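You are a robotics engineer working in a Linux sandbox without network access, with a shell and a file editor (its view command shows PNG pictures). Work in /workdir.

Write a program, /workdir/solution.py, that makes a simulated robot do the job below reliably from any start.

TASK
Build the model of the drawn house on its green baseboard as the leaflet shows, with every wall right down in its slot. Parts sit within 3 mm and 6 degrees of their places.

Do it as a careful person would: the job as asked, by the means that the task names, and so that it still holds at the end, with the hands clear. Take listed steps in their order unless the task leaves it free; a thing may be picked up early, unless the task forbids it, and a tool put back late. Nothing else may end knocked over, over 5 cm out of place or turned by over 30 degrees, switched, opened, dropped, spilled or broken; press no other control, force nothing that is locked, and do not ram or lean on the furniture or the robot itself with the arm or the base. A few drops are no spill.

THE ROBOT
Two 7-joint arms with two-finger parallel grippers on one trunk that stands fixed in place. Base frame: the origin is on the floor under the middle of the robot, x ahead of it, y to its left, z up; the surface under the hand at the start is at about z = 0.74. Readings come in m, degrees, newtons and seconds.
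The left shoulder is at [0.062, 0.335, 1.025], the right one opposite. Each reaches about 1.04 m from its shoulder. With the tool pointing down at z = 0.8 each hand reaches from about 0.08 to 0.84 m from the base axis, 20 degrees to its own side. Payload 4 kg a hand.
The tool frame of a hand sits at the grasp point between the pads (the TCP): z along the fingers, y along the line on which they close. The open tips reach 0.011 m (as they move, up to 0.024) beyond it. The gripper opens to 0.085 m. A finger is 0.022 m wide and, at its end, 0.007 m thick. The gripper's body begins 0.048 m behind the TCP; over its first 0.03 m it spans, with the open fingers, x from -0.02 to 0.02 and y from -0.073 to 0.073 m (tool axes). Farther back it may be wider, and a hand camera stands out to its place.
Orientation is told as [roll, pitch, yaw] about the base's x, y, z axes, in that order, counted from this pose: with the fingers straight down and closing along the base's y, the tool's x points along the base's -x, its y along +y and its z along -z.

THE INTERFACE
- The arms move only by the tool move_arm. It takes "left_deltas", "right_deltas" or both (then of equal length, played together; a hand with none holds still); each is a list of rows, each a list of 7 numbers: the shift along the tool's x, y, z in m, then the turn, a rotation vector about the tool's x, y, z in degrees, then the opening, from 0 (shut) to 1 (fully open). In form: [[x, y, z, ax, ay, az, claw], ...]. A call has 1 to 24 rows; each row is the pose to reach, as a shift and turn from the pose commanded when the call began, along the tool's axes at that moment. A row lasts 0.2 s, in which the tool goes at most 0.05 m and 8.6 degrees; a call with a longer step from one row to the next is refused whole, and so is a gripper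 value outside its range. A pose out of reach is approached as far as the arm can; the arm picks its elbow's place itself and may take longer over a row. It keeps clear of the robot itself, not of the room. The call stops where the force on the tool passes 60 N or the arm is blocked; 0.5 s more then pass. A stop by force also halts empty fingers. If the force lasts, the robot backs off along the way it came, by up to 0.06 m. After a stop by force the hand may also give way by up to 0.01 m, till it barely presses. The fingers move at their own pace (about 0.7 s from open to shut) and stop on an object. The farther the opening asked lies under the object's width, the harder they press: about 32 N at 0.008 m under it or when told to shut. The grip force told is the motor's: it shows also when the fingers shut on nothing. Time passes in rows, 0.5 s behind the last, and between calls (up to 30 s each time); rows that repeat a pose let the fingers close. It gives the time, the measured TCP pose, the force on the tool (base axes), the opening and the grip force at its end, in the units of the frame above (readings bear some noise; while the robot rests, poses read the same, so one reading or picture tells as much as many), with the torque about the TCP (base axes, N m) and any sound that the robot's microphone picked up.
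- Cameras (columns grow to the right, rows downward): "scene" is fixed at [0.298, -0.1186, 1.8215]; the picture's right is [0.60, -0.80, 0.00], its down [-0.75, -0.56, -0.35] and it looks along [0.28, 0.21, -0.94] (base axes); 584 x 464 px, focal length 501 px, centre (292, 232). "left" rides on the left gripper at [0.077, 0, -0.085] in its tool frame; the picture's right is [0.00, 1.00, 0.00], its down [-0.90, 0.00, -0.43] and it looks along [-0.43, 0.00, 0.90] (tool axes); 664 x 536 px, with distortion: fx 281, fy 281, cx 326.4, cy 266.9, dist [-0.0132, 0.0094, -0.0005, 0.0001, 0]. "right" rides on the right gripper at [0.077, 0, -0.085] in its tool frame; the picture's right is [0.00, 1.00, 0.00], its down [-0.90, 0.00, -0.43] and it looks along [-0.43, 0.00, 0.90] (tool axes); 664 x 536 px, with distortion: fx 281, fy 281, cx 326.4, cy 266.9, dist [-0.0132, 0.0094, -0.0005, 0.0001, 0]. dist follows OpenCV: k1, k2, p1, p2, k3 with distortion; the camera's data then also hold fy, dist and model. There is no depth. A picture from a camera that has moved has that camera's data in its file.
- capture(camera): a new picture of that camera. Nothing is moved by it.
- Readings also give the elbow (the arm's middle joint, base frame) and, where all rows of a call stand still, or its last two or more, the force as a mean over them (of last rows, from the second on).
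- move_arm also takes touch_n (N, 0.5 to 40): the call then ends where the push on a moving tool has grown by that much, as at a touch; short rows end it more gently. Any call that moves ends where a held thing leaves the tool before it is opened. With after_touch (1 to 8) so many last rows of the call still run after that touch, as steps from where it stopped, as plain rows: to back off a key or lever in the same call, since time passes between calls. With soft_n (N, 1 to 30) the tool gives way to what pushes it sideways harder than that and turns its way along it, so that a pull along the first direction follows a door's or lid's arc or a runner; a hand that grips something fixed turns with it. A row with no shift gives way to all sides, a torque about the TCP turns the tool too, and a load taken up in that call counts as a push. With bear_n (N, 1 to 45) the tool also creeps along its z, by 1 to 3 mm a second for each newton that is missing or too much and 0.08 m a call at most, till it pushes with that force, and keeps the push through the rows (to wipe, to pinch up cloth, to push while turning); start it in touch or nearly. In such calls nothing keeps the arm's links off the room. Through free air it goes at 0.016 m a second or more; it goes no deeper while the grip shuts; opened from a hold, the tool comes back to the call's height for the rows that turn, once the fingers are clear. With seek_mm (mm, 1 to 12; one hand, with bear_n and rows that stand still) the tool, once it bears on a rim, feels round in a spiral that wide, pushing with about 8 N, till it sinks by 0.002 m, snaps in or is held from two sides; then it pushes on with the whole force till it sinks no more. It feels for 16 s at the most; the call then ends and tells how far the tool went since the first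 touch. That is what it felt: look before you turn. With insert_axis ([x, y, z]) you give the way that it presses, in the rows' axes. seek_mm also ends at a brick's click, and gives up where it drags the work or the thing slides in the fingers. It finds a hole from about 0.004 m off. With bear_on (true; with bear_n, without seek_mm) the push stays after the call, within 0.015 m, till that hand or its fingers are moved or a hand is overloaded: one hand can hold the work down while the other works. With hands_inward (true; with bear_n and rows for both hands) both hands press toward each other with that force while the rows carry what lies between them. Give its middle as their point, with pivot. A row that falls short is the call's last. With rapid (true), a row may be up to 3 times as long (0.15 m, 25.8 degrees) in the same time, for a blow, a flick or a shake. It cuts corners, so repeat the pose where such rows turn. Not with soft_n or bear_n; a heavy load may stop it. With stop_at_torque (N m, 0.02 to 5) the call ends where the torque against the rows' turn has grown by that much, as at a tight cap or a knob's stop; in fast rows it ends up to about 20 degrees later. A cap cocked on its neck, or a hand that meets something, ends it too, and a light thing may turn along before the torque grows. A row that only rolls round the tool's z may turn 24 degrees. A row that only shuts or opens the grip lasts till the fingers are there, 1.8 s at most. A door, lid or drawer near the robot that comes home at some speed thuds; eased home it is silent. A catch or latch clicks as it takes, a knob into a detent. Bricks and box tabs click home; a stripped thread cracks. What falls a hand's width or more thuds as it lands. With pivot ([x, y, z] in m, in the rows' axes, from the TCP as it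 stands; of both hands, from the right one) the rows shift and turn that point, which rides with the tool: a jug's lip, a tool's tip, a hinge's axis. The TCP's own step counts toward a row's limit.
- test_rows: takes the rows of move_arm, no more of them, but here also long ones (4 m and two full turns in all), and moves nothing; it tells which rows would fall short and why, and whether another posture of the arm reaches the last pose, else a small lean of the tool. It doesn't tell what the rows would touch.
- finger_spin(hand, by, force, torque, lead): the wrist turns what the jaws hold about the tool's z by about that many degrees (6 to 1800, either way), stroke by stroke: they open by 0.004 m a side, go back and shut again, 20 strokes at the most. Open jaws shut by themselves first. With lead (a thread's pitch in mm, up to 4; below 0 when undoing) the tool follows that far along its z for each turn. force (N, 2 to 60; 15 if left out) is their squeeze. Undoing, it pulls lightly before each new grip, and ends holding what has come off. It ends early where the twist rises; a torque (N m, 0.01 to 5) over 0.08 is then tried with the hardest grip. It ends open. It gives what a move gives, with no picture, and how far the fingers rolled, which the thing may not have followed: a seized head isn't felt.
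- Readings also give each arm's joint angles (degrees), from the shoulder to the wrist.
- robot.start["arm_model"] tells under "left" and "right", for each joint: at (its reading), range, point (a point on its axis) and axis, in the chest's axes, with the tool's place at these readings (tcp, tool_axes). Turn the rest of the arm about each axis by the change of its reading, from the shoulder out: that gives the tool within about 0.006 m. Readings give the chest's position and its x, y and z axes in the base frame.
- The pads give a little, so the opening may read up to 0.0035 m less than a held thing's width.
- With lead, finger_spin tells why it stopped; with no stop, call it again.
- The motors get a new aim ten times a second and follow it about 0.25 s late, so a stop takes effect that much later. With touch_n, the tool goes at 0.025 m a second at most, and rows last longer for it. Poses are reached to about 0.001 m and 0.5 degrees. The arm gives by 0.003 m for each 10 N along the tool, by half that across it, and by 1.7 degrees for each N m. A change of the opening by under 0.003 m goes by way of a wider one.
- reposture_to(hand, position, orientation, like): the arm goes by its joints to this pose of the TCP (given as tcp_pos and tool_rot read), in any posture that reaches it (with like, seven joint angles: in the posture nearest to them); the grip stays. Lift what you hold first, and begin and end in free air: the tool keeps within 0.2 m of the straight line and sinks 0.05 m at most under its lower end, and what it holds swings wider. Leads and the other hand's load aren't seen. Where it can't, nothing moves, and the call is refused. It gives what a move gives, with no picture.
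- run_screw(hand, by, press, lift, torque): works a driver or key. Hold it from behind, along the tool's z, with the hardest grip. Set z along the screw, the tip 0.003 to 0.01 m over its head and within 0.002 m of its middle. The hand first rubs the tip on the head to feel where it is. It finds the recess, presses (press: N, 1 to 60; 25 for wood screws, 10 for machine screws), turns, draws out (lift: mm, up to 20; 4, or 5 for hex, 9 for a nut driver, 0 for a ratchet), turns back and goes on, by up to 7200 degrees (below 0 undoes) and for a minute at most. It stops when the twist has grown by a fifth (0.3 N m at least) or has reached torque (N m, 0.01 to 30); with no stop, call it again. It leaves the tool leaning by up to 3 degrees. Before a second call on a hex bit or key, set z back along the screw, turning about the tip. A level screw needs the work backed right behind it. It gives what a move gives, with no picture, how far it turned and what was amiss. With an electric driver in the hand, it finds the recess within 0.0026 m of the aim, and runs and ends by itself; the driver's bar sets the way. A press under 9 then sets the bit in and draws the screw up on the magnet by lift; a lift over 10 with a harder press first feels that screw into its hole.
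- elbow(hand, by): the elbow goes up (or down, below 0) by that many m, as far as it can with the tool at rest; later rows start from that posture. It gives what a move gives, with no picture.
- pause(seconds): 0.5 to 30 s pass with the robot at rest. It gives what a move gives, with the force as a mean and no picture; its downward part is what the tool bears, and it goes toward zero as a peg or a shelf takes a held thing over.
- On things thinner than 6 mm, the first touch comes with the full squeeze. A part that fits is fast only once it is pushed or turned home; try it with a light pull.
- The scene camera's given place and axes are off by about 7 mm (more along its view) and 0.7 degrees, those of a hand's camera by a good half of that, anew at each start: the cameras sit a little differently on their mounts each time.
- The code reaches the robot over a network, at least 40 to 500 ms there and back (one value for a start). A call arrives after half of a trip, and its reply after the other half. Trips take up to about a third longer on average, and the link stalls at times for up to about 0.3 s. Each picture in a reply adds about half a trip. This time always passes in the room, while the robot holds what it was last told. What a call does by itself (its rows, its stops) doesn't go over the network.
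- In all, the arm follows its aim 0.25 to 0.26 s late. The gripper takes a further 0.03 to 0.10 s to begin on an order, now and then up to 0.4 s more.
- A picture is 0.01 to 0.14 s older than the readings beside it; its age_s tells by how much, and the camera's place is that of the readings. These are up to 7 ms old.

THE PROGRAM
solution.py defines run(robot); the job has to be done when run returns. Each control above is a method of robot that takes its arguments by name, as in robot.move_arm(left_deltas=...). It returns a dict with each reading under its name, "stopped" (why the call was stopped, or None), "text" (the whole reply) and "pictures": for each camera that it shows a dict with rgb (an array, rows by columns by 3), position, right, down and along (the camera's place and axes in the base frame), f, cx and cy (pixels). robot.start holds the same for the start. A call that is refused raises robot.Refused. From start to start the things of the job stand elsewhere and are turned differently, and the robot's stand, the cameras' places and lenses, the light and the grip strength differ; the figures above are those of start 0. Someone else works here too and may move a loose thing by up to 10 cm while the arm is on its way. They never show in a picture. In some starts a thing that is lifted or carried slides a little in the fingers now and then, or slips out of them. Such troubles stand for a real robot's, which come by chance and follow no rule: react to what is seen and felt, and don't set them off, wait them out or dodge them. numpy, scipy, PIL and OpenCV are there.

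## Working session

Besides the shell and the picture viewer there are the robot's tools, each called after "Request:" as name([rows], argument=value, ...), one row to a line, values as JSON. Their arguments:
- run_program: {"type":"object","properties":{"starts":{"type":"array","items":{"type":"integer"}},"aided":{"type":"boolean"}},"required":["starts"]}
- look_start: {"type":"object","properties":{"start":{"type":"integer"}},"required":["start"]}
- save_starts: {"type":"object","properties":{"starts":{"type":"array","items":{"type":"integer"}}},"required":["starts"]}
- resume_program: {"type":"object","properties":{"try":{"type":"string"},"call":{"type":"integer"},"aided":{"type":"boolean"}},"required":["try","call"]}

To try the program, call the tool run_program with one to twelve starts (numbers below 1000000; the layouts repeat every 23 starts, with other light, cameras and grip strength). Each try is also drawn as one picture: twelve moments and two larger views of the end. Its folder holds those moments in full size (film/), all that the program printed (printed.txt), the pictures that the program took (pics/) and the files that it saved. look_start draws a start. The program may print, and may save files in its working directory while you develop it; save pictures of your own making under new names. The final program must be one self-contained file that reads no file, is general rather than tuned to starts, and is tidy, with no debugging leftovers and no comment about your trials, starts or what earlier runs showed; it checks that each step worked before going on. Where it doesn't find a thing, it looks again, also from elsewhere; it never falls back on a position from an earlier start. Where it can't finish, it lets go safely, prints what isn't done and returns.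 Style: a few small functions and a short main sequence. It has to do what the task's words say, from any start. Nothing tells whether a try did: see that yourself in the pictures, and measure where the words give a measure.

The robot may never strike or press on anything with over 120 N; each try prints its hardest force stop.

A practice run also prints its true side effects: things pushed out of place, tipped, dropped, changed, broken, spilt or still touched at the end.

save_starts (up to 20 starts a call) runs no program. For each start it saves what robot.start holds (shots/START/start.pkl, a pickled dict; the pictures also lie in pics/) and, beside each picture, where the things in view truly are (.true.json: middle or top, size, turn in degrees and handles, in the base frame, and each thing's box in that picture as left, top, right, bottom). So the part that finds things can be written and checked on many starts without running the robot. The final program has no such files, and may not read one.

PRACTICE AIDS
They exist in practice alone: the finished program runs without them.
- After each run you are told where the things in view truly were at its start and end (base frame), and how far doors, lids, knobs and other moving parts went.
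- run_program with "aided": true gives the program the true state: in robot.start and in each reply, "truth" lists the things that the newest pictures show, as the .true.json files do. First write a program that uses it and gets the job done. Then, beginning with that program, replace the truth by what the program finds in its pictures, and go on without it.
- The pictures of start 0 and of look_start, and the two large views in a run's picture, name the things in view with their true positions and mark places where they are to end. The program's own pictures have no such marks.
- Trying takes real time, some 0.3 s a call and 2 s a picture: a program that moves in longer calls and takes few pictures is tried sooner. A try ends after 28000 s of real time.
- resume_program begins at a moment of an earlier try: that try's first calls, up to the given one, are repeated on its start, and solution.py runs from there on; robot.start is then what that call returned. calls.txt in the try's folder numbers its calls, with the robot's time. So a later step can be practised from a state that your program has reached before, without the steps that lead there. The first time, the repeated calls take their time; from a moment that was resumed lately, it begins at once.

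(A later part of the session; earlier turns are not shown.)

View /workdir/tmp/a.png

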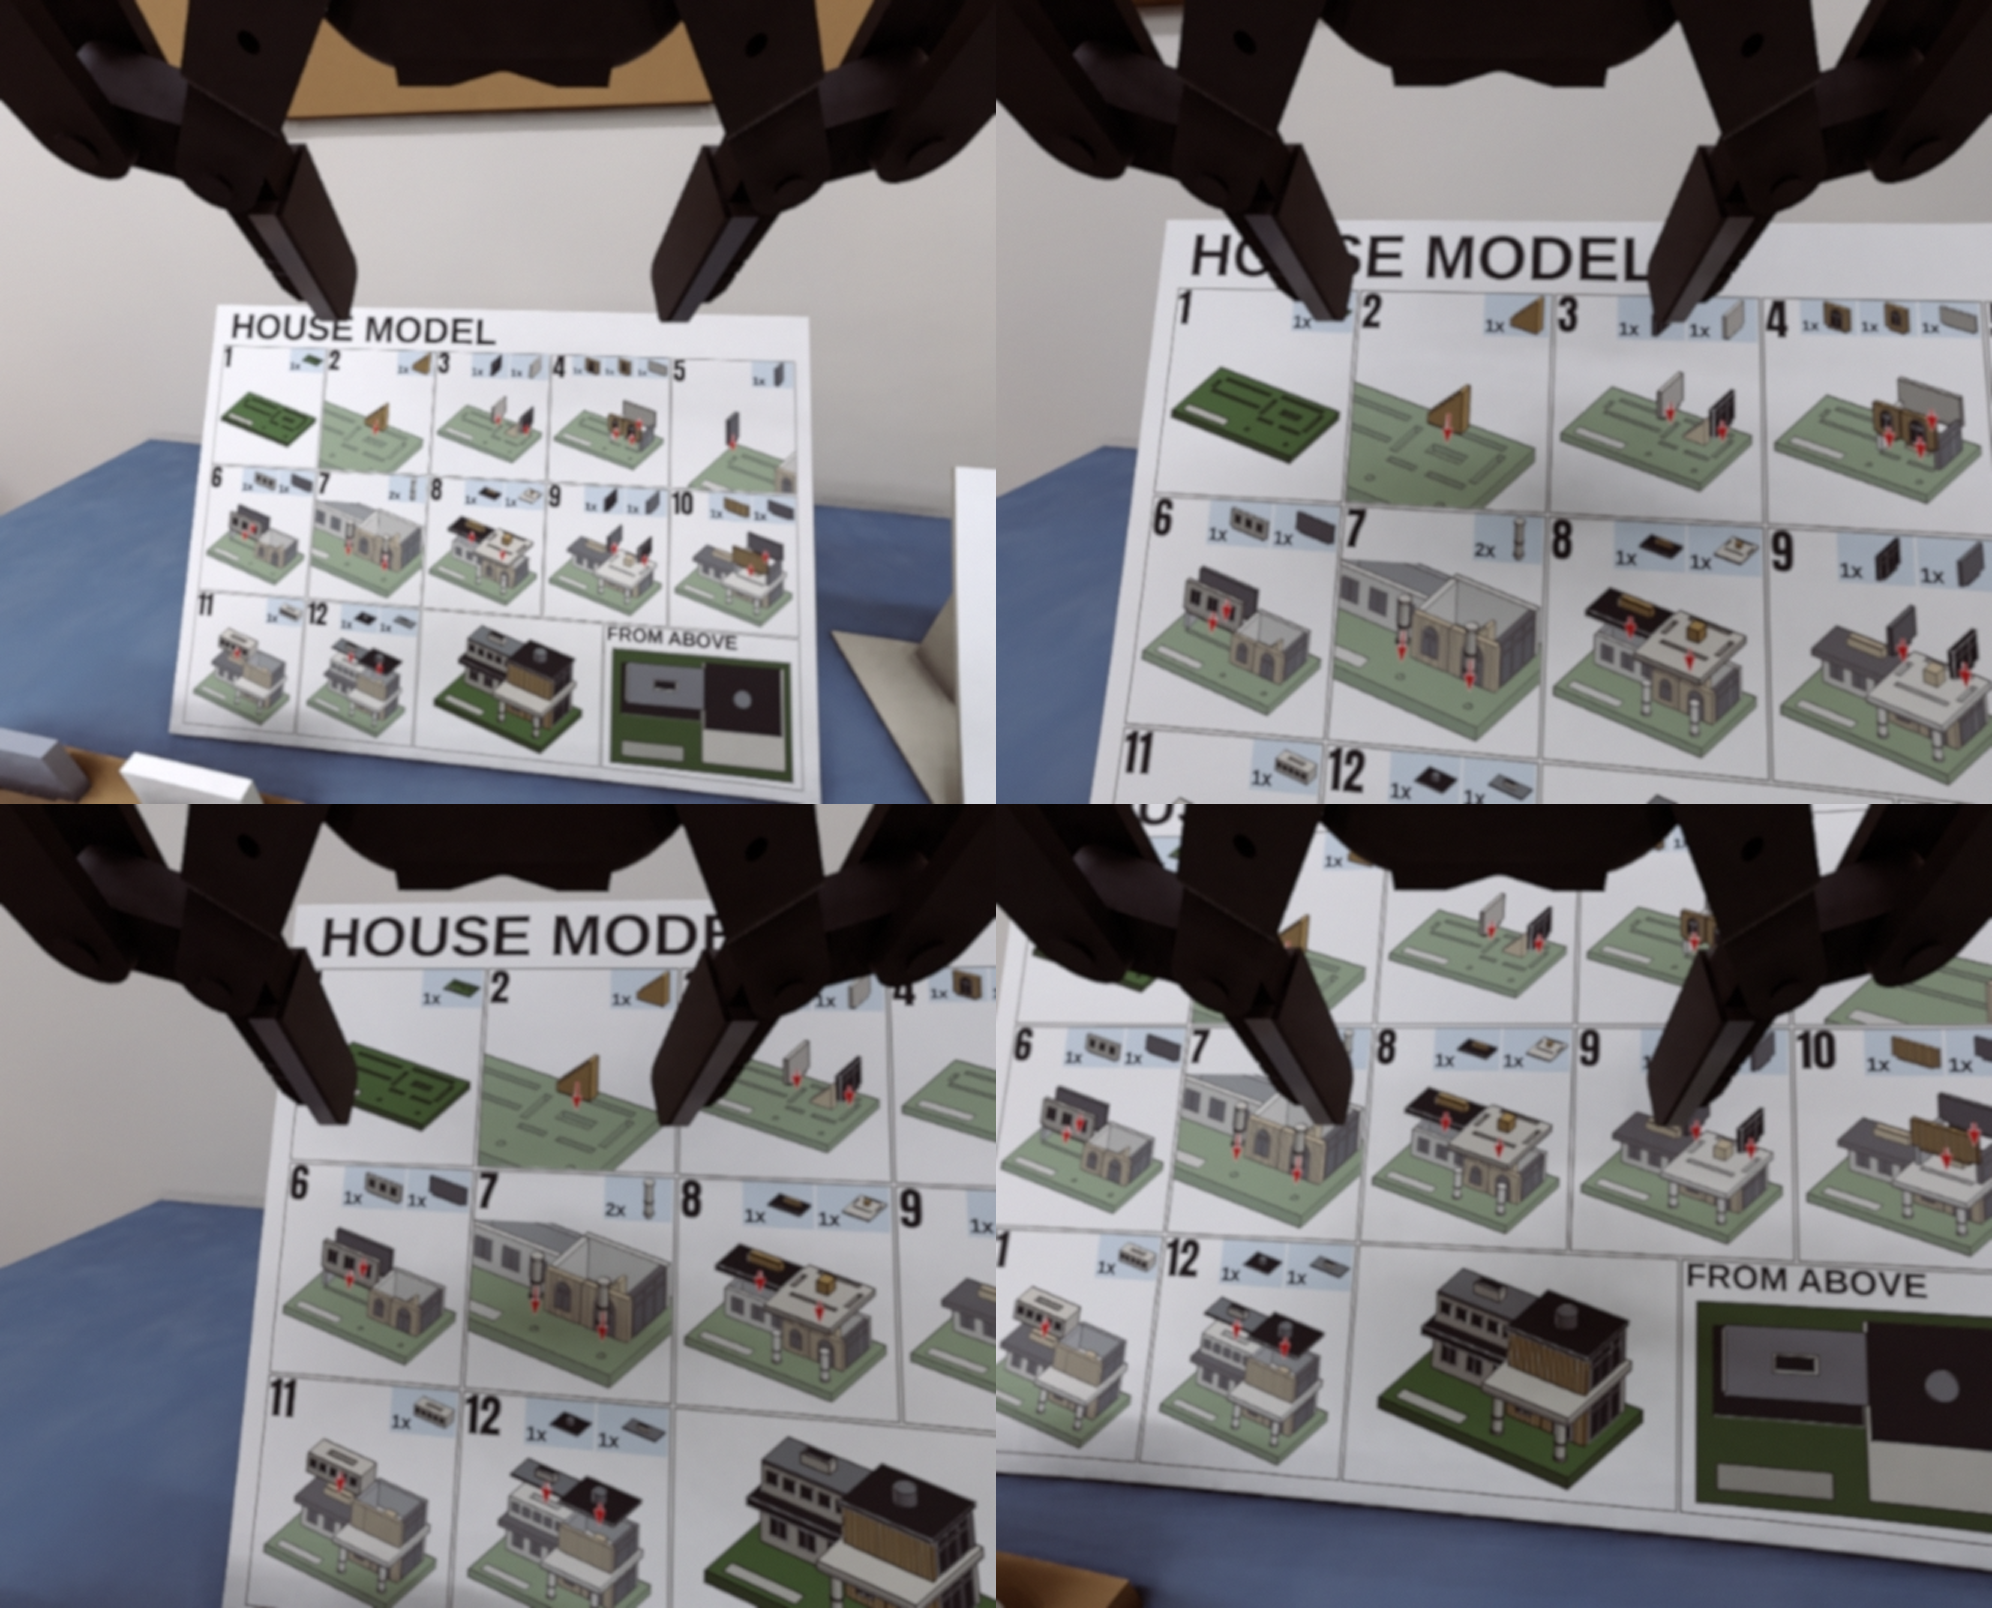

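View /workdir/tmp/b.png

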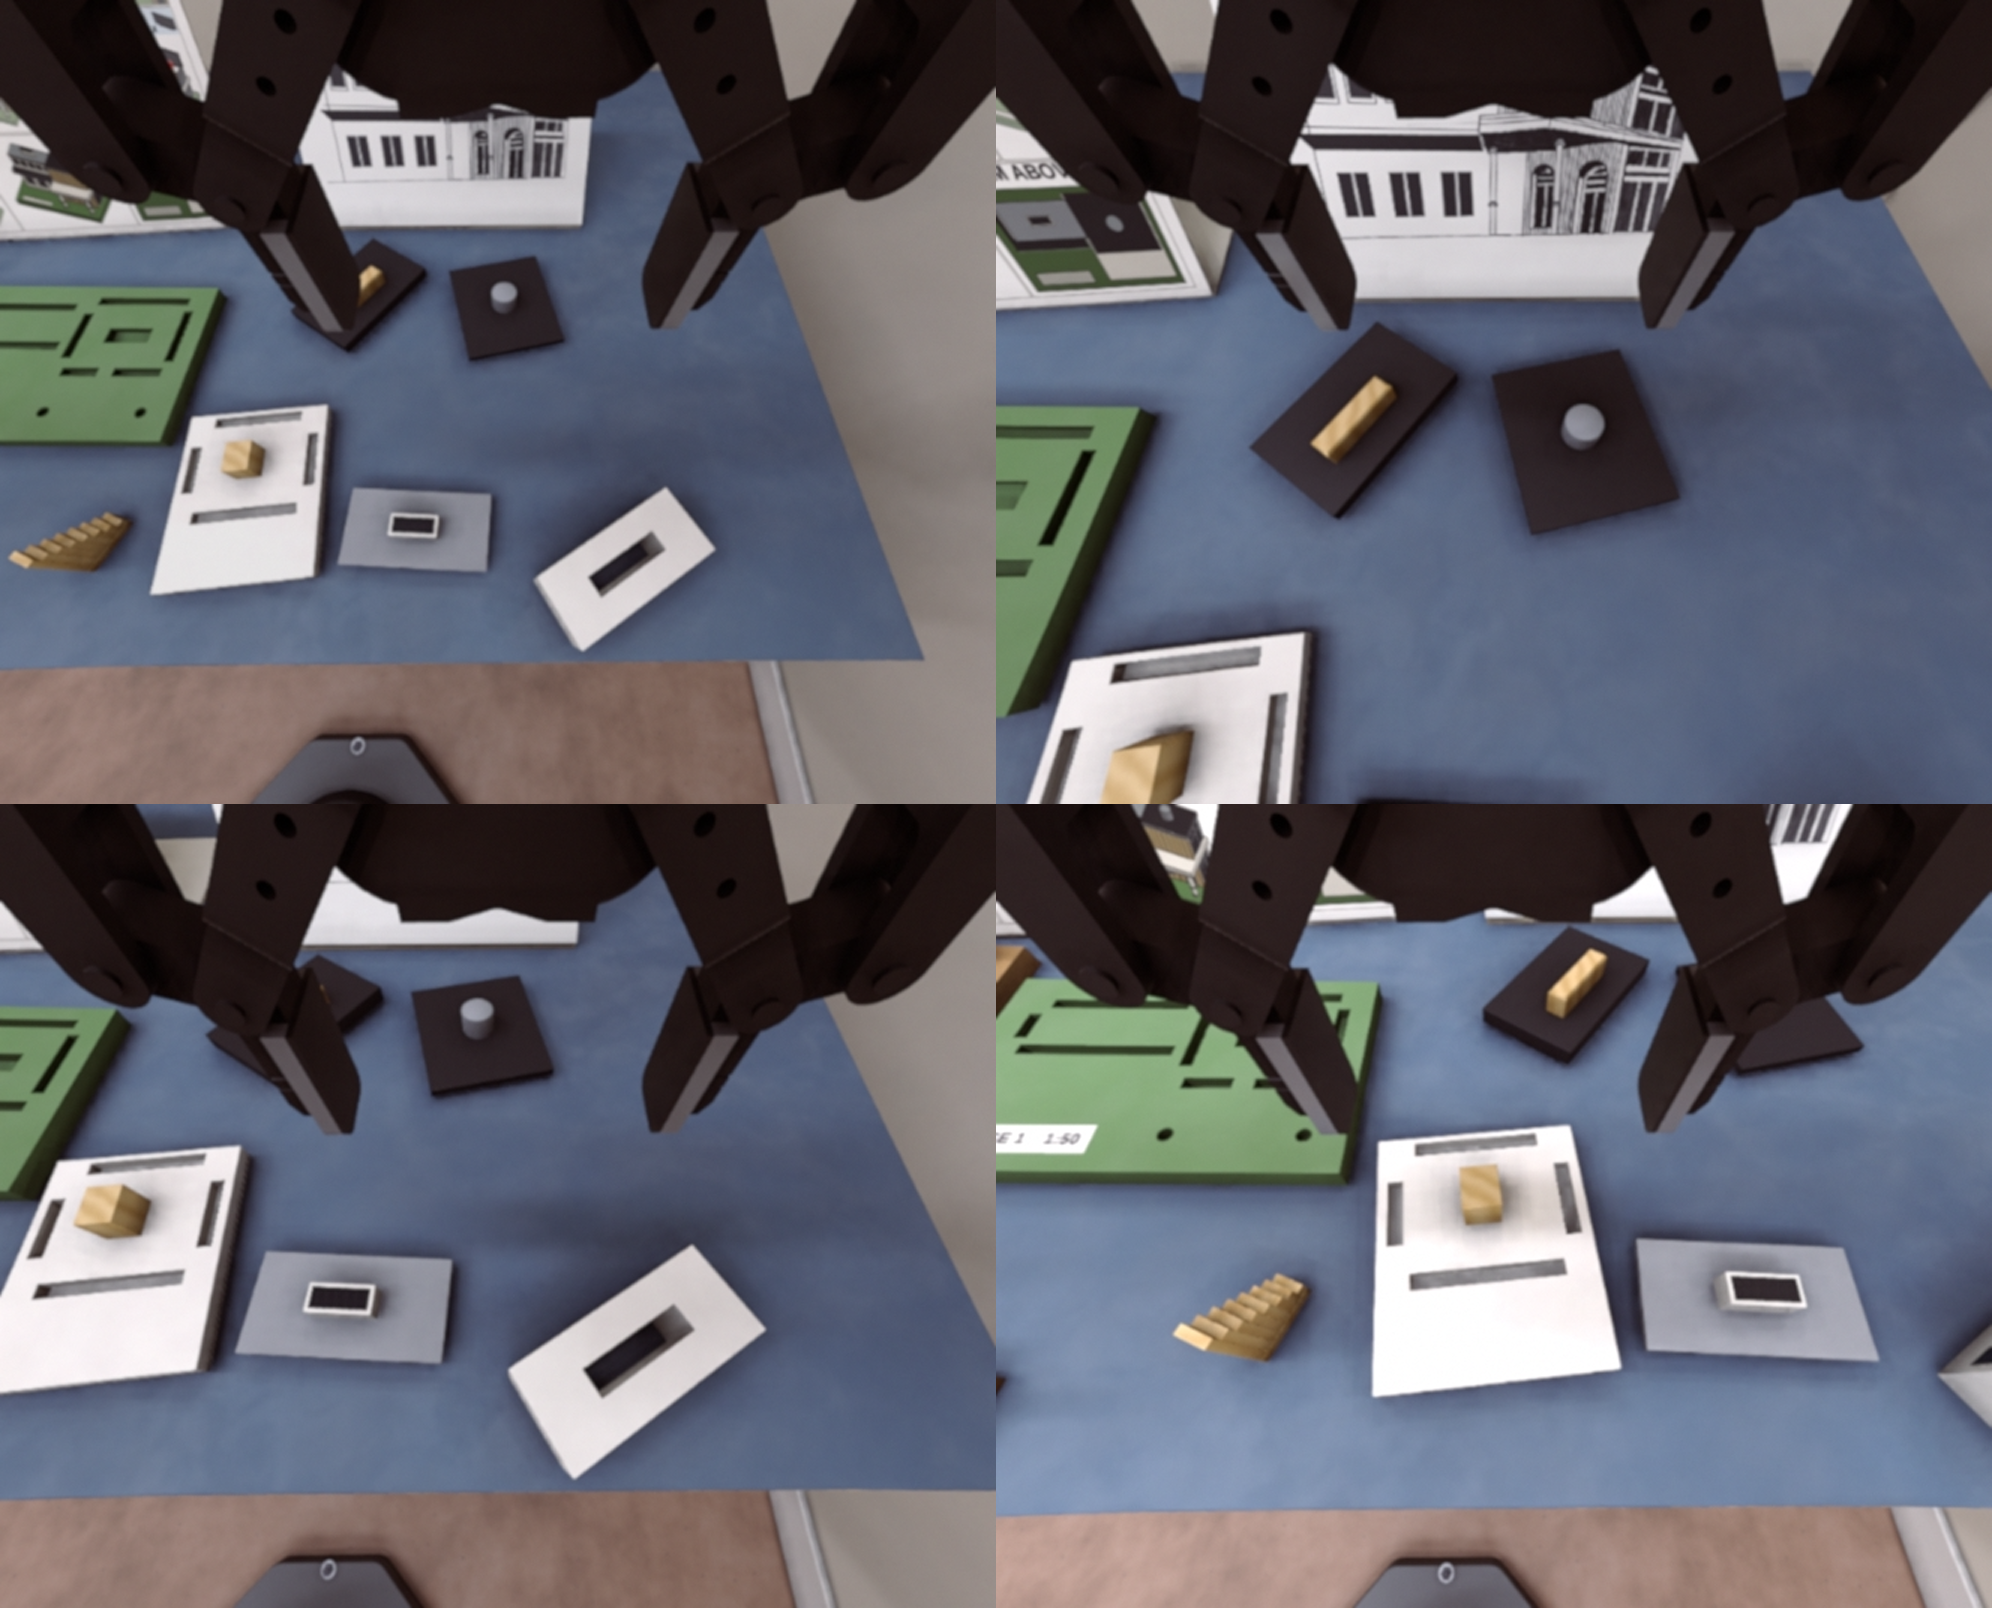

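```bash
cd /workdir
cat > tmp/lib0.py <<'E'
import numpy as np, pickle, cv2
from scipy.spatial.transform import Rotation as Rot
np.set_printoptions(suppress=True,precision=4,linewidth=200)
DOWN=np.diag([-1.,1,-1])
def rpy(r,p,y): return Rot.from_euler('xyz',[r,p,y],degrees=True).as_matrix()@DOWN
LOG=[]
class Arm:
    def __init__(s,robot,side):
        s.robot,s.side=robot,side; s.read(robot.start); s.claw=min(1,s.r[side+'_finger_gap']/.085); s.p,s.R=s.mp,s.mR
    def read(s,r):
        s.r=r; s.mp=np.array(r[s.side+'_tcp_pos']); s.mR=rpy(*r[s.side+'_tool_rot']); return r
    def rows(s,p,R,step=.045,turn=8):
        d=s.R.T@(np.array(p)-s.p); w=Rot.from_matrix(s.R.T@R).as_rotvec(degrees=True)
        n=max(1,int(np.ceil(max(np.linalg.norm(d)/step,np.linalg.norm(w)/turn))))
        return [[*(d*k/n),*(w*k/n),s.claw] for k in range(1,n+1)]
    def go(s,p=None,R=None,step=.045,claw=None,hold=0,**kw):
        R=s.R if R is None else R; p=s.p if p is None else np.array(p,float)
        if claw is not None: s.claw=claw
        for _ in range(6):
            rows=s.rows(p,R,step); rows+=rows[-1:]*hold
            r=s.read(s.robot.move_arm(**{s.side+'_deltas':[[float(x) for x in w] for w in rows[:24]]},**kw))
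            w=rows[:24][-1]; s.p,s.R=s.p+s.R@w[:3],s.R@Rot.from_rotvec(w[3:6],degrees=True).as_matrix()
            if len(rows)<=24 or r['stopped']: break
        s.say()
        if r['stopped']: s.p,s.R=s.mp,s.mR
        return r
    def say(s):
        r=s.r;S=s.side
        ex=[l for l in r['text'].split('\n') if not l.startswith(('t:','left_','right_','chest','left joints','right joints'))]
        print(S[0],r['t'],s.mp,'err',np.round((s.mp-s.p)*1e3,1),np.round(Rot.from_matrix(s.mR@s.R.T).as_rotvec(degrees=True),1),'F',r[S+'_ft_force'],'gap',r[S+'_finger_gap'],r[S+'_finger_force'],np.round(r[S+'_joint angles']),ex)
    def cap(s,tag=''):
        r=s.robot.capture(camera=s.side); LOG.append(dict(tag=tag,side=s.side,pic=r['pictures'][s.side],r={k:v for k,v in s.r.items() if k!='pictures'},keys=list(r))); return r
    def repost(s,p,y,like):
        s.read(s.robot.reposture_to(hand=s.side,position=p,orientation=[0,0,y],like=like)); s.p,s.R=np.array(p,float),rpy(0,0,y); s.say()
E
cat tmp/lib0.py > solution.py; cat >> solution.py <<'E'
def run(robot):
  try:
    L,R=Arm(robot,'left'),Arm(robot,'right')
    T={t['name']:t for t in robot.start['truth']}
    b=np.array(T['model baseboard']['centre'])
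    def view(A,target,yaw,d,pitch=0,tag=''):
        Rm=rpy(0,pitch,yaw); v=np.array([-.2,0,.98]); c=np.array(target)-Rm@v*d
        A.go(c-Rm@np.array([.077,0,-.085]),Rm,hold=1); A.cap(tag)
    R.repost([.45,-.45,1.05],90,[0,30,0,80,0,70,90])
    L.repost([.45,.3,1.05],-90,[0,30,0,80,0,70,-90])
    L.go(hold=3); L.go(hold=3)
    for yaw,d,pitch,off in [(-90,.3,0,0),(-90,.2,0,.06),(-90,.2,0,-.06),(180,.3,0,0),(180,.2,0,-.06),(180,.2,0,.06),(90,.3,0,0),(90,.2,0,-.06),(90,.2,0,.06),(10,.2,0,0),(10,.2,-25,0)]:
        view(L,b+[0,off,0],yaw,d,pitch,'board')
    k=(np.array(T['wing end wall']['centre'])+T['wing back wall']['centre'])/2
    for yaw,d,pitch,off in [(20,.3,-10,0),(90,.3,0,0),(90,.22,0,-.08),(180,.3,0,0),(-90,.3,0,0),(-90,.22,0,.08)]:
        view(L,k+[off,0,0],yaw,d,pitch,'rack')
    for n in ['porch column','model staircase']:
        for yaw,d,pitch in [(-90,.18,-25),(180,.18,-20),(90,.18,0),(20,.18,-25),(90,.22,0),(180,.18,0)]:
            view(L,T[n]['centre'],yaw,d,pitch,n)
    L.go([.45,.3,1.05],rpy(0,0,180))
    for c in [.8,.6,.45,.3,.2,.1,0]:
        L.go(claw=c); L.cap('claw')
    print('touch board top')
    L.go([b[0]-.05,b[1],.85]); L.go([b[0]-.05,b[1],.795]); L.go([b[0]-.05,b[1],.775],step=.002,touch_n=3); L.go(hold=2); L.go([b[0]-.05,b[1],.8])
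    print('push board from behind')
    L.go([b[0]+.11,b[1]+.02,.85]);L.go([b[0]+.11,b[1]+.02,.769]); L.go([b[0]+.08,b[1]+.02,.769],step=.002,touch_n=15); L.go(hold=2); L.go([b[0]+.11,b[1]+.02,.769]); L.go([b[0]+.11,b[1]+.02,.9])
    print('push rack from front')
    L.go([k[0]-.19,k[1]+.02,.9]);L.go([k[0]-.19,k[1]+.02,.769]); L.go([k[0]-.145,k[1]+.02,.769],step=.002,touch_n=15); L.go(hold=2); L.go([k[0]-.19,k[1]+.02,.769]); L.go([k[0]-.19,k[1]+.02,.9])
    L.go([.4,.45,1.05])
    view(R,[.55,-.35,.75],90,.4,0,'parts')
  finally:
    pickle.dump(LOG,open('log.pkl','wb'))
E
python -c "
import pickle
for i in range(23):
    d=pickle.load(open(f'shots/{i}/start.pkl','rb')); print(i,d['chest position'],d['left_tcp_pos'],d['left_joint angles'][6],d['right_tcp_pos'],d['right_joint angles'][6],d['arm_model']['left']['point'][0])
"
```

```text
0 [-0.0001, -0.0001, 1.0247] [0.5124, 0.4087, 1.0497] -148.0 [0.5328, -0.1077, 0.9956] 142.9 [0.06, 0.33, -0.1284]
1 [0.0001, -0.0001, 1.0249] [0.4727, 0.2685, 1.087] 157.6 [0.52, -0.1563, 1.0008] 142.1 [0.06, 0.33, -0.1284]
2 [-0.0, -0.0001, 1.0249] [0.5165, 0.3555, 1.0174] -161.9 [0.449, -0.0999, 1.0793] 141.9 [0.06, 0.33, -0.1284]
3 [0.0002, 0.0001, 1.025] [0.481, 0.253, 1.0572] 153.1 [0.5106, -0.1853, 1.0396] 143.7 [0.06, 0.33, -0.1284]
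4 [0.0002, 0.0001, 1.0248] [0.4408, 0.1306, 1.0754] 143.6 [0.4953, -0.2239, 0.9986] 140.5 [0.06, 0.33, -0.1284]
5 [0.0, 0.0002, 1.025] [0.4402, 0.3193, 1.0843] 133.5 [0.5281, -0.1283, 1.0306] 142.2 [0.06, 0.33, -0.1284]
6 [0.0001, -0.0, 1.0249] [0.42, 0.1872, 1.0658] 151.4 [0.4965, -0.2222, 0.9875] 144.0 [0.06, 0.33, -0.1284]
7 [-0.0, 0.0, 1.0249] [0.4483, 0.3075, 1.0425] 136.5 [0.4477, -0.1052, 1.0665] 141.7 [0.06, 0.33, -0.1284]
8 [-0.0001, 0.0, 1.0247] [0.5302, 0.1199, 0.9968] 141.6 [0.5238, -0.345, 0.9945] 150.6 [0.06, 0.33, -0.1284]
9 [0.0001, 0.0001, 1.0248] [0.5002, 0.2117, 0.9997] 148.8 [0.4952, -0.2241, 1.0587] 141.5 [0.06, 0.33, -0.1284]
10 [-0.0, 0.0001, 1.0247] [0.5184, 0.1632, 1.0148] 146.4 [0.4893, -0.2367, 0.9937] 142.2 [0.06, 0.33, -0.1284]
11 [-0.0002, -0.0, 1.0249] [0.4937, 0.2268, 1.0142] 148.3 [0.4785, -0.258, 1.0497] 138.1 [0.06, 0.33, -0.1284]
12 [-0.0, -0.0001, 1.0248] [0.4665, 0.2794, 1.0322] 144.3 [0.4436, -0.1219, 1.0637] 139.6 [0.06, 0.33, -0.1284]
13 [0.0002, 0.0, 1.025] [0.526, 0.341, 1.003] 147.9 [0.4524, -0.083, 1.0843] 142.2 [0.06, 0.33, -0.1284]
14 [0.0002, 0.0001, 1.0249] [0.5097, 0.1882, 1.0489] 149.2 [0.4155, -0.1972, 1.0726] 147.2 [0.06, 0.33, -0.1284]
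15 [-0.0001, -0.0003, 1.0249] [0.4409, 0.1308, 1.055] 139.4 [0.4141, -0.2005, 1.0861] 143.1 [0.06, 0.33, -0.1284]
16 [-0.0, 0.0003, 1.0248] [0.4909, 0.2338, 1.0555] 139.4 [0.5105, -0.1863, 1.0505] 143.9 [0.06, 0.33, -0.1284]
17 [-0.0001, 0.0, 1.0248] [0.4914, 0.2323, 1.0163] 145.0 [0.518, -0.1644, 1.0005] 142.9 [0.06, 0.33, -0.1284]
18 [-0.0002, -0.0, 1.0248] [0.4316, 0.1587, 1.0765] 146.4 [0.509, -0.1905, 1.043] 144.4 [0.06, 0.33, -0.1284]
19 [-0.0002, -0.0001, 1.0247] [0.5335, 0.3296, 1.0083] -158.2 [0.4568, -0.0538, 1.004] 137.3 [0.06, 0.33, -0.1284]
20 [0.0001, 0.0, 1.0248] [0.4299, 0.6264, 0.9833] -135.5 [0.4773, -0.2594, 0.9998] 148.7 [0.06, 0.33, -0.1284]
21 [-0.0001, 0.0, 1.0249] [0.5238, 0.3106, 0.9899] 153.5 [0.4321, -0.1567, 1.077] 143.2 [0.06, 0.33, -0.1284]
22 [0.0, -0.0004, 1.0247] [0.3975, 0.6611, 0.9839] -134.6 [0.4286, -0.1667, 1.0761] 143.6 [0.06, 0.33, -0.1284]
```

Request:
run_program(starts=[4], aided=true)

```text
start 4: the program ran to its end; ended at 190 s after 97 calls; force stops 0; side effects: none; picture: runs/005_start4/film.png
truly, at the start (base frame, m): model baseboard middle [0.618, -0.059, 0.749], turned -77.0 degrees; arched door wall middle [0.578, 0.182, 0.777], turned -97.0 degrees; arched window wall middle [0.429, 0.2, 0.777], turned -97.0 degrees; tall glazed wall middle [0.478, 0.194, 0.777], turned -97.0 degrees; short plain wall middle [0.677, 0.17, 0.777], turned -97.0 degrees; long plain wall middle [0.543, 0.309, 0.777], turned -97.0 degrees; wing end wall middle [0.528, 0.188, 0.777], turned -97.0 degrees; wing back wall middle [0.593, 0.303, 0.777], turned -97.0 degrees; wing window wall middle [0.444, 0.322, 0.777], turned -97.0 degrees; short upper wall middle [0.692, 0.291, 0.774], turned -97.0 degrees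; long upper wall middle [0.642, 0.297, 0.774], turned -97.0 degrees; low glazed wall middle [0.627, 0.176, 0.774], turned -97.0 degrees; long boarded wall middle [0.493, 0.315, 0.774], turned -97.0 degrees; porch column middle [0.454, 0.054, 0.777], turned -94.0 degrees; porch column middle [0.45, 0.005, 0.777], turned -94.0 degrees; model staircase middle [0.457, -0.113, 0.766], turned 52.0 degrees
truly, at the end (base frame, m): model baseboard middle [0.617, -0.062, 0.749], turned -79.0 degrees; arched door wall middle [0.578, 0.182, 0.777], turned -97.0 degrees; arched window wall middle [0.429, 0.2, 0.777], turned -97.0 degrees; tall glazed wall middle [0.478, 0.194, 0.777], turned -97.0 degrees; short plain wall middle [0.677, 0.17, 0.777], turned -97.0 degrees; long plain wall middle [0.543, 0.309, 0.777], turned -97.0 degrees; wing end wall middle [0.528, 0.188, 0.777], turned -97.0 degrees; wing back wall middle [0.593, 0.303, 0.777], turned -97.0 degrees; wing window wall middle [0.444, 0.322, 0.777], turned -97.0 degrees; short upper wall middle [0.692, 0.291, 0.774], turned -97.0 degrees; long upper wall middle [0.642, 0.297, 0.774], turned -97.0 degrees; low glazed wall middle [0.627, 0.176, 0.774], turned -97.0 degrees; long boarded wall middle [0.493, 0.315, 0.774], turned -97.0 degrees; porch column middle [0.454, 0.054, 0.777], turned -94.0 degrees; porch column middle [0.45, 0.005, 0.777], turned -94.0 degrees; model staircase middle [0.457, -0.113, 0.766], turned 52.0 degrees
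0.7996] err [-0.2 -0.3 -0.4] [0. 0. 0.] F [-0.3, 0.1, 1.0] gap 0.0 22.4 [ 28.  60. -23.  58.  21.  66. -49.] []
push board from behind
l 159.2 [ 0.6858 -0.0416  0.8374] err [-42.2  -2.6 -12.6] [-0.1 -0.6 -0.1] F [0.5, -0.2, 0.2] gap 0.0 21.9 [ 30.  78. -20.   6.  20.  95. -32.] ['left hand out of reach, approached as far as the arm can: row 4 (row 4: joint 4 at its end (1 is at the shoulder); short by 0.044 m and 0.0 degrees)']
l 160.5 [ 0.6908 -0.0453  0.7819] err [-37.2  -6.3  12.9] [-0.9 -1.4 -0. ] F [-2.7, 0.6, 29.0] gap 0.0 17.1 [ 28.  79. -20.  16.  20.  84. -34.] []
l 164.6 [ 0.6683 -0.0455  0.7819] err [-29.7  -6.5  12.9] [-1.1 -2.3  0.2] F [7.6, -0.7, 25.9] gap 0.0 17.1 [ 27.  72. -20.  33.  20.  74. -38.] []
l 166.1 [ 0.6683 -0.0455  0.7819] err [-29.7  -6.5  12.9] [-1.1 -2.3  0.2] F [7.4, -1.0, 25.6] gap 0.0 17.1 [ 27.  72. -20.  33.  20.  74. -38.] []
l 167.4 [ 0.6853 -0.0463  0.7819] err [-42.7  -7.3  12.9] [-0.8 -0.7 -0.1] F [-12.5, 1.5, 31.0] gap 0.0 17.1 [ 28.  78. -20.  16.  19.  85. -34.] []
l 169.8 [ 0.6844 -0.0403  0.8653] err [-43.6  -1.3 -34.7] [-0.4 -0.9 -0. ] F [0.0, 0.5, -0.8] gap 0.0 21.8 [ 30.  78. -16.   2.  16.  99. -31.] ['left hand out of reach, approached as far as the arm can: row 3 (row 3: joint 4 at its end (1 is at the shoulder); short by 0.022 m and 0.0 degrees)']
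push rack from front
l 173.8 [0.3276 0.2634 0.8578] err [-42.9  -2.1 -42.2] [-0.5 -1.2 -0. ] F [1.1, 0.7, 0.1] gap 0.0 22.2 [ -5.  15. -22. 133.  10.  31. -25.] []
l 175.3 [0.3282 0.2626 0.7263] err [-42.3  -2.9 -42.7] [-0.5 -0.8 -0. ] F [0.7, -0.8, -0.2] gap 0.0 21.7 [ 13.  39.  -0. 140.  24.  -0. -37.] []
l 180.8 [0.3689 0.2628 0.7273] err [-46.6  -2.7 -41.7] [-0.3 -0.4 -0.1] F [-7.7, -1.0, 1.5] gap 0.0 21.7 [  8.  40.  -6. 132.  24.   8. -35.] []
l 182.3 [0.3689 0.2628 0.7273] err [-46.6  -2.7 -41.7] [-0.3 -0.4 -0.1] F [-7.6, -1.6, 1.4] gap 0.0 21.2 [  7.  40.  -6. 132.  24.   8. -35.] []
l 183.6 [0.3296 0.263  0.7269] err [-40.9  -2.5 -42.1] [-0.4 -1.  -0. ] F [0.4, 0.0, -0.1] gap 0.0 21.9 [ 13.  39.  -0. 140.  23.  -0. -36.] []
l 185.2 [0.3263 0.2632 0.8572] err [-44.2  -2.3 -42.8] [-0.4 -1.  -0. ] F [-0.3, -0.4, 0.1] gap 0.0 22.3 [ -8.  16. -26. 133.  13.  32. -28.] []
l 187.3 [0.3549 0.4488 1.0084] err [-45.1  -1.2 -41.6] [-0.6 -1.  -0. ] F [-0.2, -0.5, 0.2] gap 0.0 21.7 [-39.   4. -17. 110.   0.  65.  22.] []
r 189.2 [ 0.5496 -0.3521  1.057 ] err [-0.4  0.9  0. ] [-0.2 -0.1  0.1] F [0.7, 0.9, 0.1] gap 0.0851 0.0 [ 37.  47.  92.  74. -48. 102. -48.] []
```

```bash
cd /workdir; head -52 runs/005_start4/printed.txt | cut -c1-260
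```

```text
r 10.6 [ 0.4502 -0.45    1.0502] err [0.2 0.  0.2] [-0.2 -0.2  0.1] F [-0.2, -0.3, -0.9] gap 0.0851 0.1 [ 36.  42. 100.  91. -42.  96. -27.] []
l 23.9 [0.4502 0.3004 1.05  ] err [0.2 0.4 0. ] [-0.1  0.1 -0. ] F [-0.7, -0.7, 0.2] gap 0.0852 0.0 [ -8.  13. -15.  92.   3.  76. -98.] []
l 25.6 [0.4502 0.3004 1.05  ] err [0.2 0.4 0. ] [-0.1  0.2 -0. ] F [-0.6, -0.2, -0.3] gap 0.0852 0.1 [ -8.  13. -15.  92.   3.  76. -98.] []
l 27.3 [0.4502 0.3004 1.05  ] err [0.2 0.4 0. ] [-0.1  0.2 -0. ] F [0.2, 0.7, -0.7] gap 0.0852 0.1 [ -8.  13. -15.  92.   3.  76. -98.] []
l 30.8 [ 0.6184 -0.0759  0.9582] err [0.4 0.1 0.2] [-0.1  0.2 -0. ] F [-0.8, 0.1, 0.3] gap 0.0852 0.1 [  35.   67.  -13.   10.   12.  104. -127.] []
l 33.1 [ 0.6178 -0.0371  0.8612] err [-0.2 -1.1  1.2] [-0.1  0.1 -0. ] F [0.9, 0.4, 0.3] gap 0.0852 0.0 [  28.   60.  -15.   43.   14.   78. -129.] []
l 35.9 [ 0.6172 -0.1288  0.8605] err [-0.8 27.2  0.5] [-0.2 -0.1  0. ] F [0.2, 0.3, 0.6] gap 0.0852 0.0 [  39.   78.  -13.    1.   13.  100. -130.] ['left hand out of reach, approached as far as the arm can: row 3 (row 3: joint 4 at its end (1 is at the should
l 40.0 [ 0.5988 -0.0316  0.9585] err [-2.2 27.4  0.5] [-0.4 -0.3  0.1] F [0.0, 0.4, 0.0] gap 0.0852 0.1 [ 26.  54. -27.  40.  21.  88. -42.] []
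l 42.2 [ 0.5791 -0.0918  0.8596] err [-1.9 27.2 -0.4] [-0.3 -0.2  0.2] F [0.8, 0.0, -1.0] gap 0.0852 0.0 [ 31.  61. -24.  44.  22.  78. -48.] []
l 44.7 [0.5791 0.0281 0.8607] err [-1.9 27.1  0.7] [-0.2 -0.2 -0. ] F [-0.1, 0.4, 0.3] gap 0.0852 0.1 [ 18.  51. -26.  66.  22.  67. -44.] []
l 48.8 [ 0.616  -0.0147  0.9581] err [-2.  27.3  0.1] [-0.3 -0.2  0. ] F [-0.2, -0.2, 0.0] gap 0.0852 0.1 [ 20.  58. -44.  37.  36.  92.  45.] []
l 51.2 [ 0.6167 -0.0544  0.8603] err [-1.3 27.6  0.3] [-0.2 -0.2  0.1] F [0.5, 0.0, -0.4] gap 0.0852 0.0 [ 24.  66. -41.  40.  37.  83.  42.] []
l 53.4 [0.6183 0.0646 0.8607] err [ 0.3 26.6  0.7] [-0.3 -0.3  0.1] F [0.5, 1.1, -0.4] gap 0.0852 0.1 [  8.  58. -44.  61.  37.  74.  44.] []
l 57.8 [ 0.6533 -0.025   0.8612] err [-1.1 27.6  1.2] [-0.  -0.3 -0. ] F [0.1, -0.3, 0.5] gap 0.0852 0.1 [ 20.  70. -54.  32.  50.  89. 125.] []
l 61.0 [ 0.6034 -0.034   0.8652] err [-1.4 27.3 -0. ] [-0.2 -0.3 -0. ] F [0.7, 0.8, -0.5] gap 0.0852 0.0 [ 21.  54. -45.  76.  67.  63.  88.] []
l 64.3 [0.5397 0.2665 0.9852] err [-2.4 27.7 -0.6] [-0.3 -0.2 -0.1] F [-0.9, 0.0, 0.7] gap 0.0852 0.0 [-28.  34. -63.  92.  41.  68. 117.] []
l 67.8 [0.5592 0.29   0.9855] err [-1.3 27.5 -0.5] [-0.2 -0.4 -0.1] F [0.2, -0.2, 0.2] gap 0.0852 0.1 [-21.  35. -44.  79.  25.  75.  66.] []
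l 70.1 [0.4793 0.3066 0.9066] err [-1.2 28.1 -1. ] [-0.1 -0.4 -0.1] F [0.0, -0.7, 0.5] gap 0.0852 0.1 [-28.  32. -46. 103.  27.  56.  62.] []
l 74.1 [0.5424 0.2731 0.9855] err [-1.1 27.6 -0.5] [-0.1 -0.3 -0. ] F [0.8, -0.9, 0.3] gap 0.0852 0.1 [ -7.  28. -22.  83.  11.  71. -16.] []
l 78.1 [0.5593 0.2558 0.9853] err [-1.2 27.3 -0.7] [ 0.1 -0.3 -0. ] F [0.3, -0.4, -0.3] gap 0.0852 0.1 [  8.  29.  -1.  79.   1.  72. -99.] []
l 80.5 [0.6398 0.2403 0.9072] err [-0.7 27.8 -0.4] [-0.2 -0.1  0. ] F [-0.6, 0.2, -0.6] gap 0.0852 0.0 [  8.  44.  -2.  67.   1.  69. -99.] []
l 83.6 [0.4476 0.0345 0.8767] err [-2.4 28.  -0.5] [-0.  -0.2 -0. ] F [-1.2, -0.1, 0.5] gap 0.0852 0.1 [  8.  32. -21. 108. -22.  33. -98.] []
l 87.6 [0.4416 0.0319 0.8765] err [-1.1 26.9 -0.4] [-0.3 -0.4  0. ] F [-0.5, -0.1, 0.5] gap 0.0852 0.1 [ 15.  49. -32.  74.  11.  77. -44.] []
l 91.6 [0.4494 0.0732 0.8679] err [-0.6 27.2 -0.5] [-0.3 -0.2  0.1] F [-0.3, 0.1, -1.0] gap 0.0852 0.1 [  2.  44. -53.  97.  40.  60.  22.] []
l 95.4 [0.447  0.0312 0.8762] err [-1.6 26.7 -1. ] [-0.3 -0.2 -0.1] F [0.2, 0.3, -0.4] gap 0.0852 0.2 [ 18.  43. -54. 105.  68.  66.  56.] []
l 99.1 [0.4489 0.0659 0.9075] err [-1.1 27.9 -0.1] [-0.  -0.4 -0.1] F [-0.8, 0.8, -0.2] gap 0.0852 0.1 [  2.  40. -53.  93.  36.  64.  25.] []
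l 103.1 [0.4077 0.032  0.8678] err [-1.3 27.  -0.6] [-0.1 -0.3 -0.1] F [0.8, 0.6, -0.7] gap 0.0852 0.1 [ 22.  35. -28.  99.  21.  51. -59.] []
l 107.1 [ 0.4563 -0.0841  0.8655] err [-0.7 27.4 -0.7] [-0.1 -0.3  0.2] F [0.7, -0.3, 0.1] gap 0.0852 0.1 [  24.   39.  -18.   95.  -16.   33. -114.] []
l 111.2 [ 0.4486 -0.0858  0.8659] err [-1.1 27.2 -0. ] [-0.5 -0.1 -0. ] F [-0.6, -0.7, 1.1] gap 0.0852 0.1 [ 28.  60. -31.  53.  12.  86. -51.] []
l 115.2 [ 0.4559 -0.0447  0.8571] err [-1.1 27.3 -0.3] [ 0.  -0.1  0. ] F [0.9, -0.5, -0.6] gap 0.0852 0.0 [ 19.  52. -48.  80.  40.  66.  18.] []
l 118.9 [ 0.4542 -0.0869  0.8655] err [-1.4 26.6 -0.7] [-0.  -0.2  0.1] F [0.4, -0.9, -0.3] gap 0.0852 0.1 [ 34.  52. -48.  83.  66.  74.  60.] []
l 122.6 [ 0.456  -0.0526  0.8965] err [-1.  27.4 -0.1] [-0.2 -0.3  0. ] F [1.0, 0.6, 0.1] gap 0.0852 0.2 [ 19.  49. -50.  76.  38.  71.  19.] []
l 126.8 [ 0.4152 -0.0852  0.8565] err [-0.8 27.8 -0.9] [-0.  -0.2 -0. ] F [-0.6, 0.6, 0.3] gap 0.0852 0.0 [ 35.  45. -26.  80.  21.  60. -65.] []
l 131.2 [0.4474 0.3263 1.0474] err [-2.6 26.3 -2.6] [ 0.1 -0.1 -0.1] F [-1.3, 0.3, 0.2] gap 0.0852 0.0 [-22.  13. -28.  93.   6.  75.  -7.] []
l 133.2 [0.4474 0.3279 1.0488] err [-2.6 27.9 -1.2] [ 0.1 -0.2 -0.1] F [0.8, -0.3, 0.3] gap 0.0684 0.0 [-22.  13. -28.  93.   6.  76.  -7.] []
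l 135.5 [0.4478 0.3282 1.0486] err [-2.2 28.2 -1.4] [ 0.1 -0.1  0. ] F [-0.2, -0.4, 1.7] gap 0.0513 0.0 [-22.  13. -28.  92.   6.  76.  -7.] []
l 137.4 [0.4478 0.3282 1.0486] err [-2.2 28.2 -1.4] [ 0.1 -0.1  0. ] F [0.3, 0.4, -0.2] gap 0.0382 0.0 [-22.  13. -28.  92.   6.  76.  -7.] []
l 139.3 [0.4478 0.3282 1.0486] err [-2.2 28.2 -1.4] [ 0.1 -0.1  0. ] F [0.5, -0.4, -0.2] gap 0.0253 0.0 [-22.  13. -28.  92.   6.  76.  -7.] []
l 141.2 [0.4478 0.3282 1.0486] err [-2.2 28.2 -1.4] [ 0.1 -0.1  0. ] F [-0.2, -0.5, 0.8] gap 0.0171 0.1 [-22.  13. -28.  92.   6.  76.  -7.] []
l 143.0 [0.4478 0.3282 1.0486] err [-2.2 28.2 -1.4] [ 0.1 -0.1  0. ] F [-0.4, 0.0, 0.6] gap 0.0084 0.0 [-22.  13. -28.  92.   6.  76.  -7.] []
l 144.8 [0.4478 0.3282 1.0486] err [-2.2 28.2 -1.4] [ 0.1 -0.1  0. ] F [0.1, 0.3, -0.3] gap 0.0 21.5 [-22.  13. -28.  92.   6.  76.  -7.] []
touch board top
l 149.0 [ 0.5663 -0.0311  0.8514] err [-1.7 27.9  1.4] [-0.2 -0.1 -0. ] F [0.0, -0.5, 0.8] gap 0.0 21.6 [ 26.  54. -23.  60.  20.  68. -47.] []
l 151.1 [ 0.5664 -0.0322  0.7961] err [-1.6 26.8  1.1] [-0.2 -0.2 -0. ] F [-0.7, 0.7, 0.5] gap 0.0 21.6 [ 25.  58. -23.  63.  22.  62. -48.] []
l 154.0 [ 0.5664 -0.0319  0.7816] err [-1.6 27.1  6.6] [-0.2 -0.1 -0. ] F [-0.7, 0.5, 1.2] gap 0.0 21.7 [ 25.  59. -23.  64.  22.  61. -49.] ["stopped in row 10 (left hand): the force on the tool changed by as much as was asked; the commanded pose now lies on 
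l 155.5 [ 0.5665 -0.032   0.7816] err [ 0.1 -0.1  0. ] [0. 0. 0.] F [1.6, 0.3, -0.5] gap 0.0 21.8 [ 25.  59. -23.  64.  22.  61. -49.] []
l 156.8 [ 0.5678 -0.0593  0.7996] err [-0.2 -0.3 -0.4] [0. 0. 0.] F [-0.3, 0.1, 1.0] gap 0.0 22.4 [ 28.  60. -23.  58.  21.  66. -49.] []
push board from behind
l 159.2 [ 0.6858 -0.0416  0.8374] err [-42.2  -2.6 -12.6] [-0.1 -0.6 -0.1] F [0.5, -0.2, 0.2] gap 0.0 21.9 [ 30.  78. -20.   6.  20.  95. -32.] ['left hand out of reach, approached as far as the arm can: row 4 (row 4: joint 4 at its end (1 is at the shoulder);
l 160.5 [ 0.6908 -0.0453  0.7819] err [-37.2  -6.3  12.9] [-0.9 -1.4 -0. ] F [-2.7, 0.6, 29.0] gap 0.0 17.1 [ 28.  79. -20.  16.  20.  84. -34.] []
l 164.6 [ 0.6683 -0.0455  0.7819] err [-29.7  -6.5  12.9] [-1.1 -2.3  0.2] F [7.6, -0.7, 25.9] gap 0.0 17.1 [ 27.  72. -20.  33.  20.  74. -38.] []
l 166.1 [ 0.6683 -0.0455  0.7819] err [-29.7  -6.5  12.9] [-1.1 -2.3  0.2] F [7.4, -1.0, 25.6] gap 0.0 17.1 [ 27.  72. -20.  33.  20.  74. -38.] []
```

```bash
cd /workdir; cat > tmp/sheet.py <<'E'
import pickle,cv2,sys,numpy as np
def sheet(ims,cols,scale,out):
    ims=[cv2.resize(np.ascontiguousarray(i),None,fx=scale,fy=scale,interpolation=cv2.INTER_AREA if scale<1 else cv2.INTER_CUBIC) for i in ims]
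    while len(ims)%cols: ims.append(ims[0]*0)
    cv2.imwrite(out,np.vstack([np.hstack(ims[r:r+cols]) for r in range(0,len(ims),cols)])[:,:,::-1])
if __name__=='__main__':
    L=pickle.load(open(sys.argv[1]+'/log.pkl','rb'))
    idx=eval(sys.argv[2]); ims=[]
    for i in idx:
        im=L[i]['pic']['rgb'].copy(); cv2.putText(im,f"{i} {L[i]['tag']}",(5,30),0,1,(255,255,0),2); ims.append(im)
    sheet(ims,int(sys.argv[3]),float(sys.argv[4]),'tmp/a.png')
E
python tmp/sheet.py runs/005_start4 "[0,1,4,7,9,11,12,13,14,16,19,22,25,28,31,33,34,35,36]" 5 .58;  python -c "
import pickle
L=pickle.load(open('runs/005_start4/log.pkl','rb'));print(L[0]['keys'], list(L[0]['r']))"
```

```text
['stopped', 'text', 'taken', 'truth', 'pictures'] ['stopped', 'text', 't', 'left_tcp_pos', 'left_tool_rot', 'left_ft_force', 'left_torque', 'left_finger_gap', 'left_finger_force', 'left_joint angles', 'left_elbow', 'right_tcp_pos', 'right_tool_rot', 'right_ft_force', 'right_torque', 'right_finger_gap', 'right_finger_force', 'right_joint angles', 'right_elbow', "left joints allow a turn about the tool's z of", 'chest position', 'chest axes', 'truth']
```

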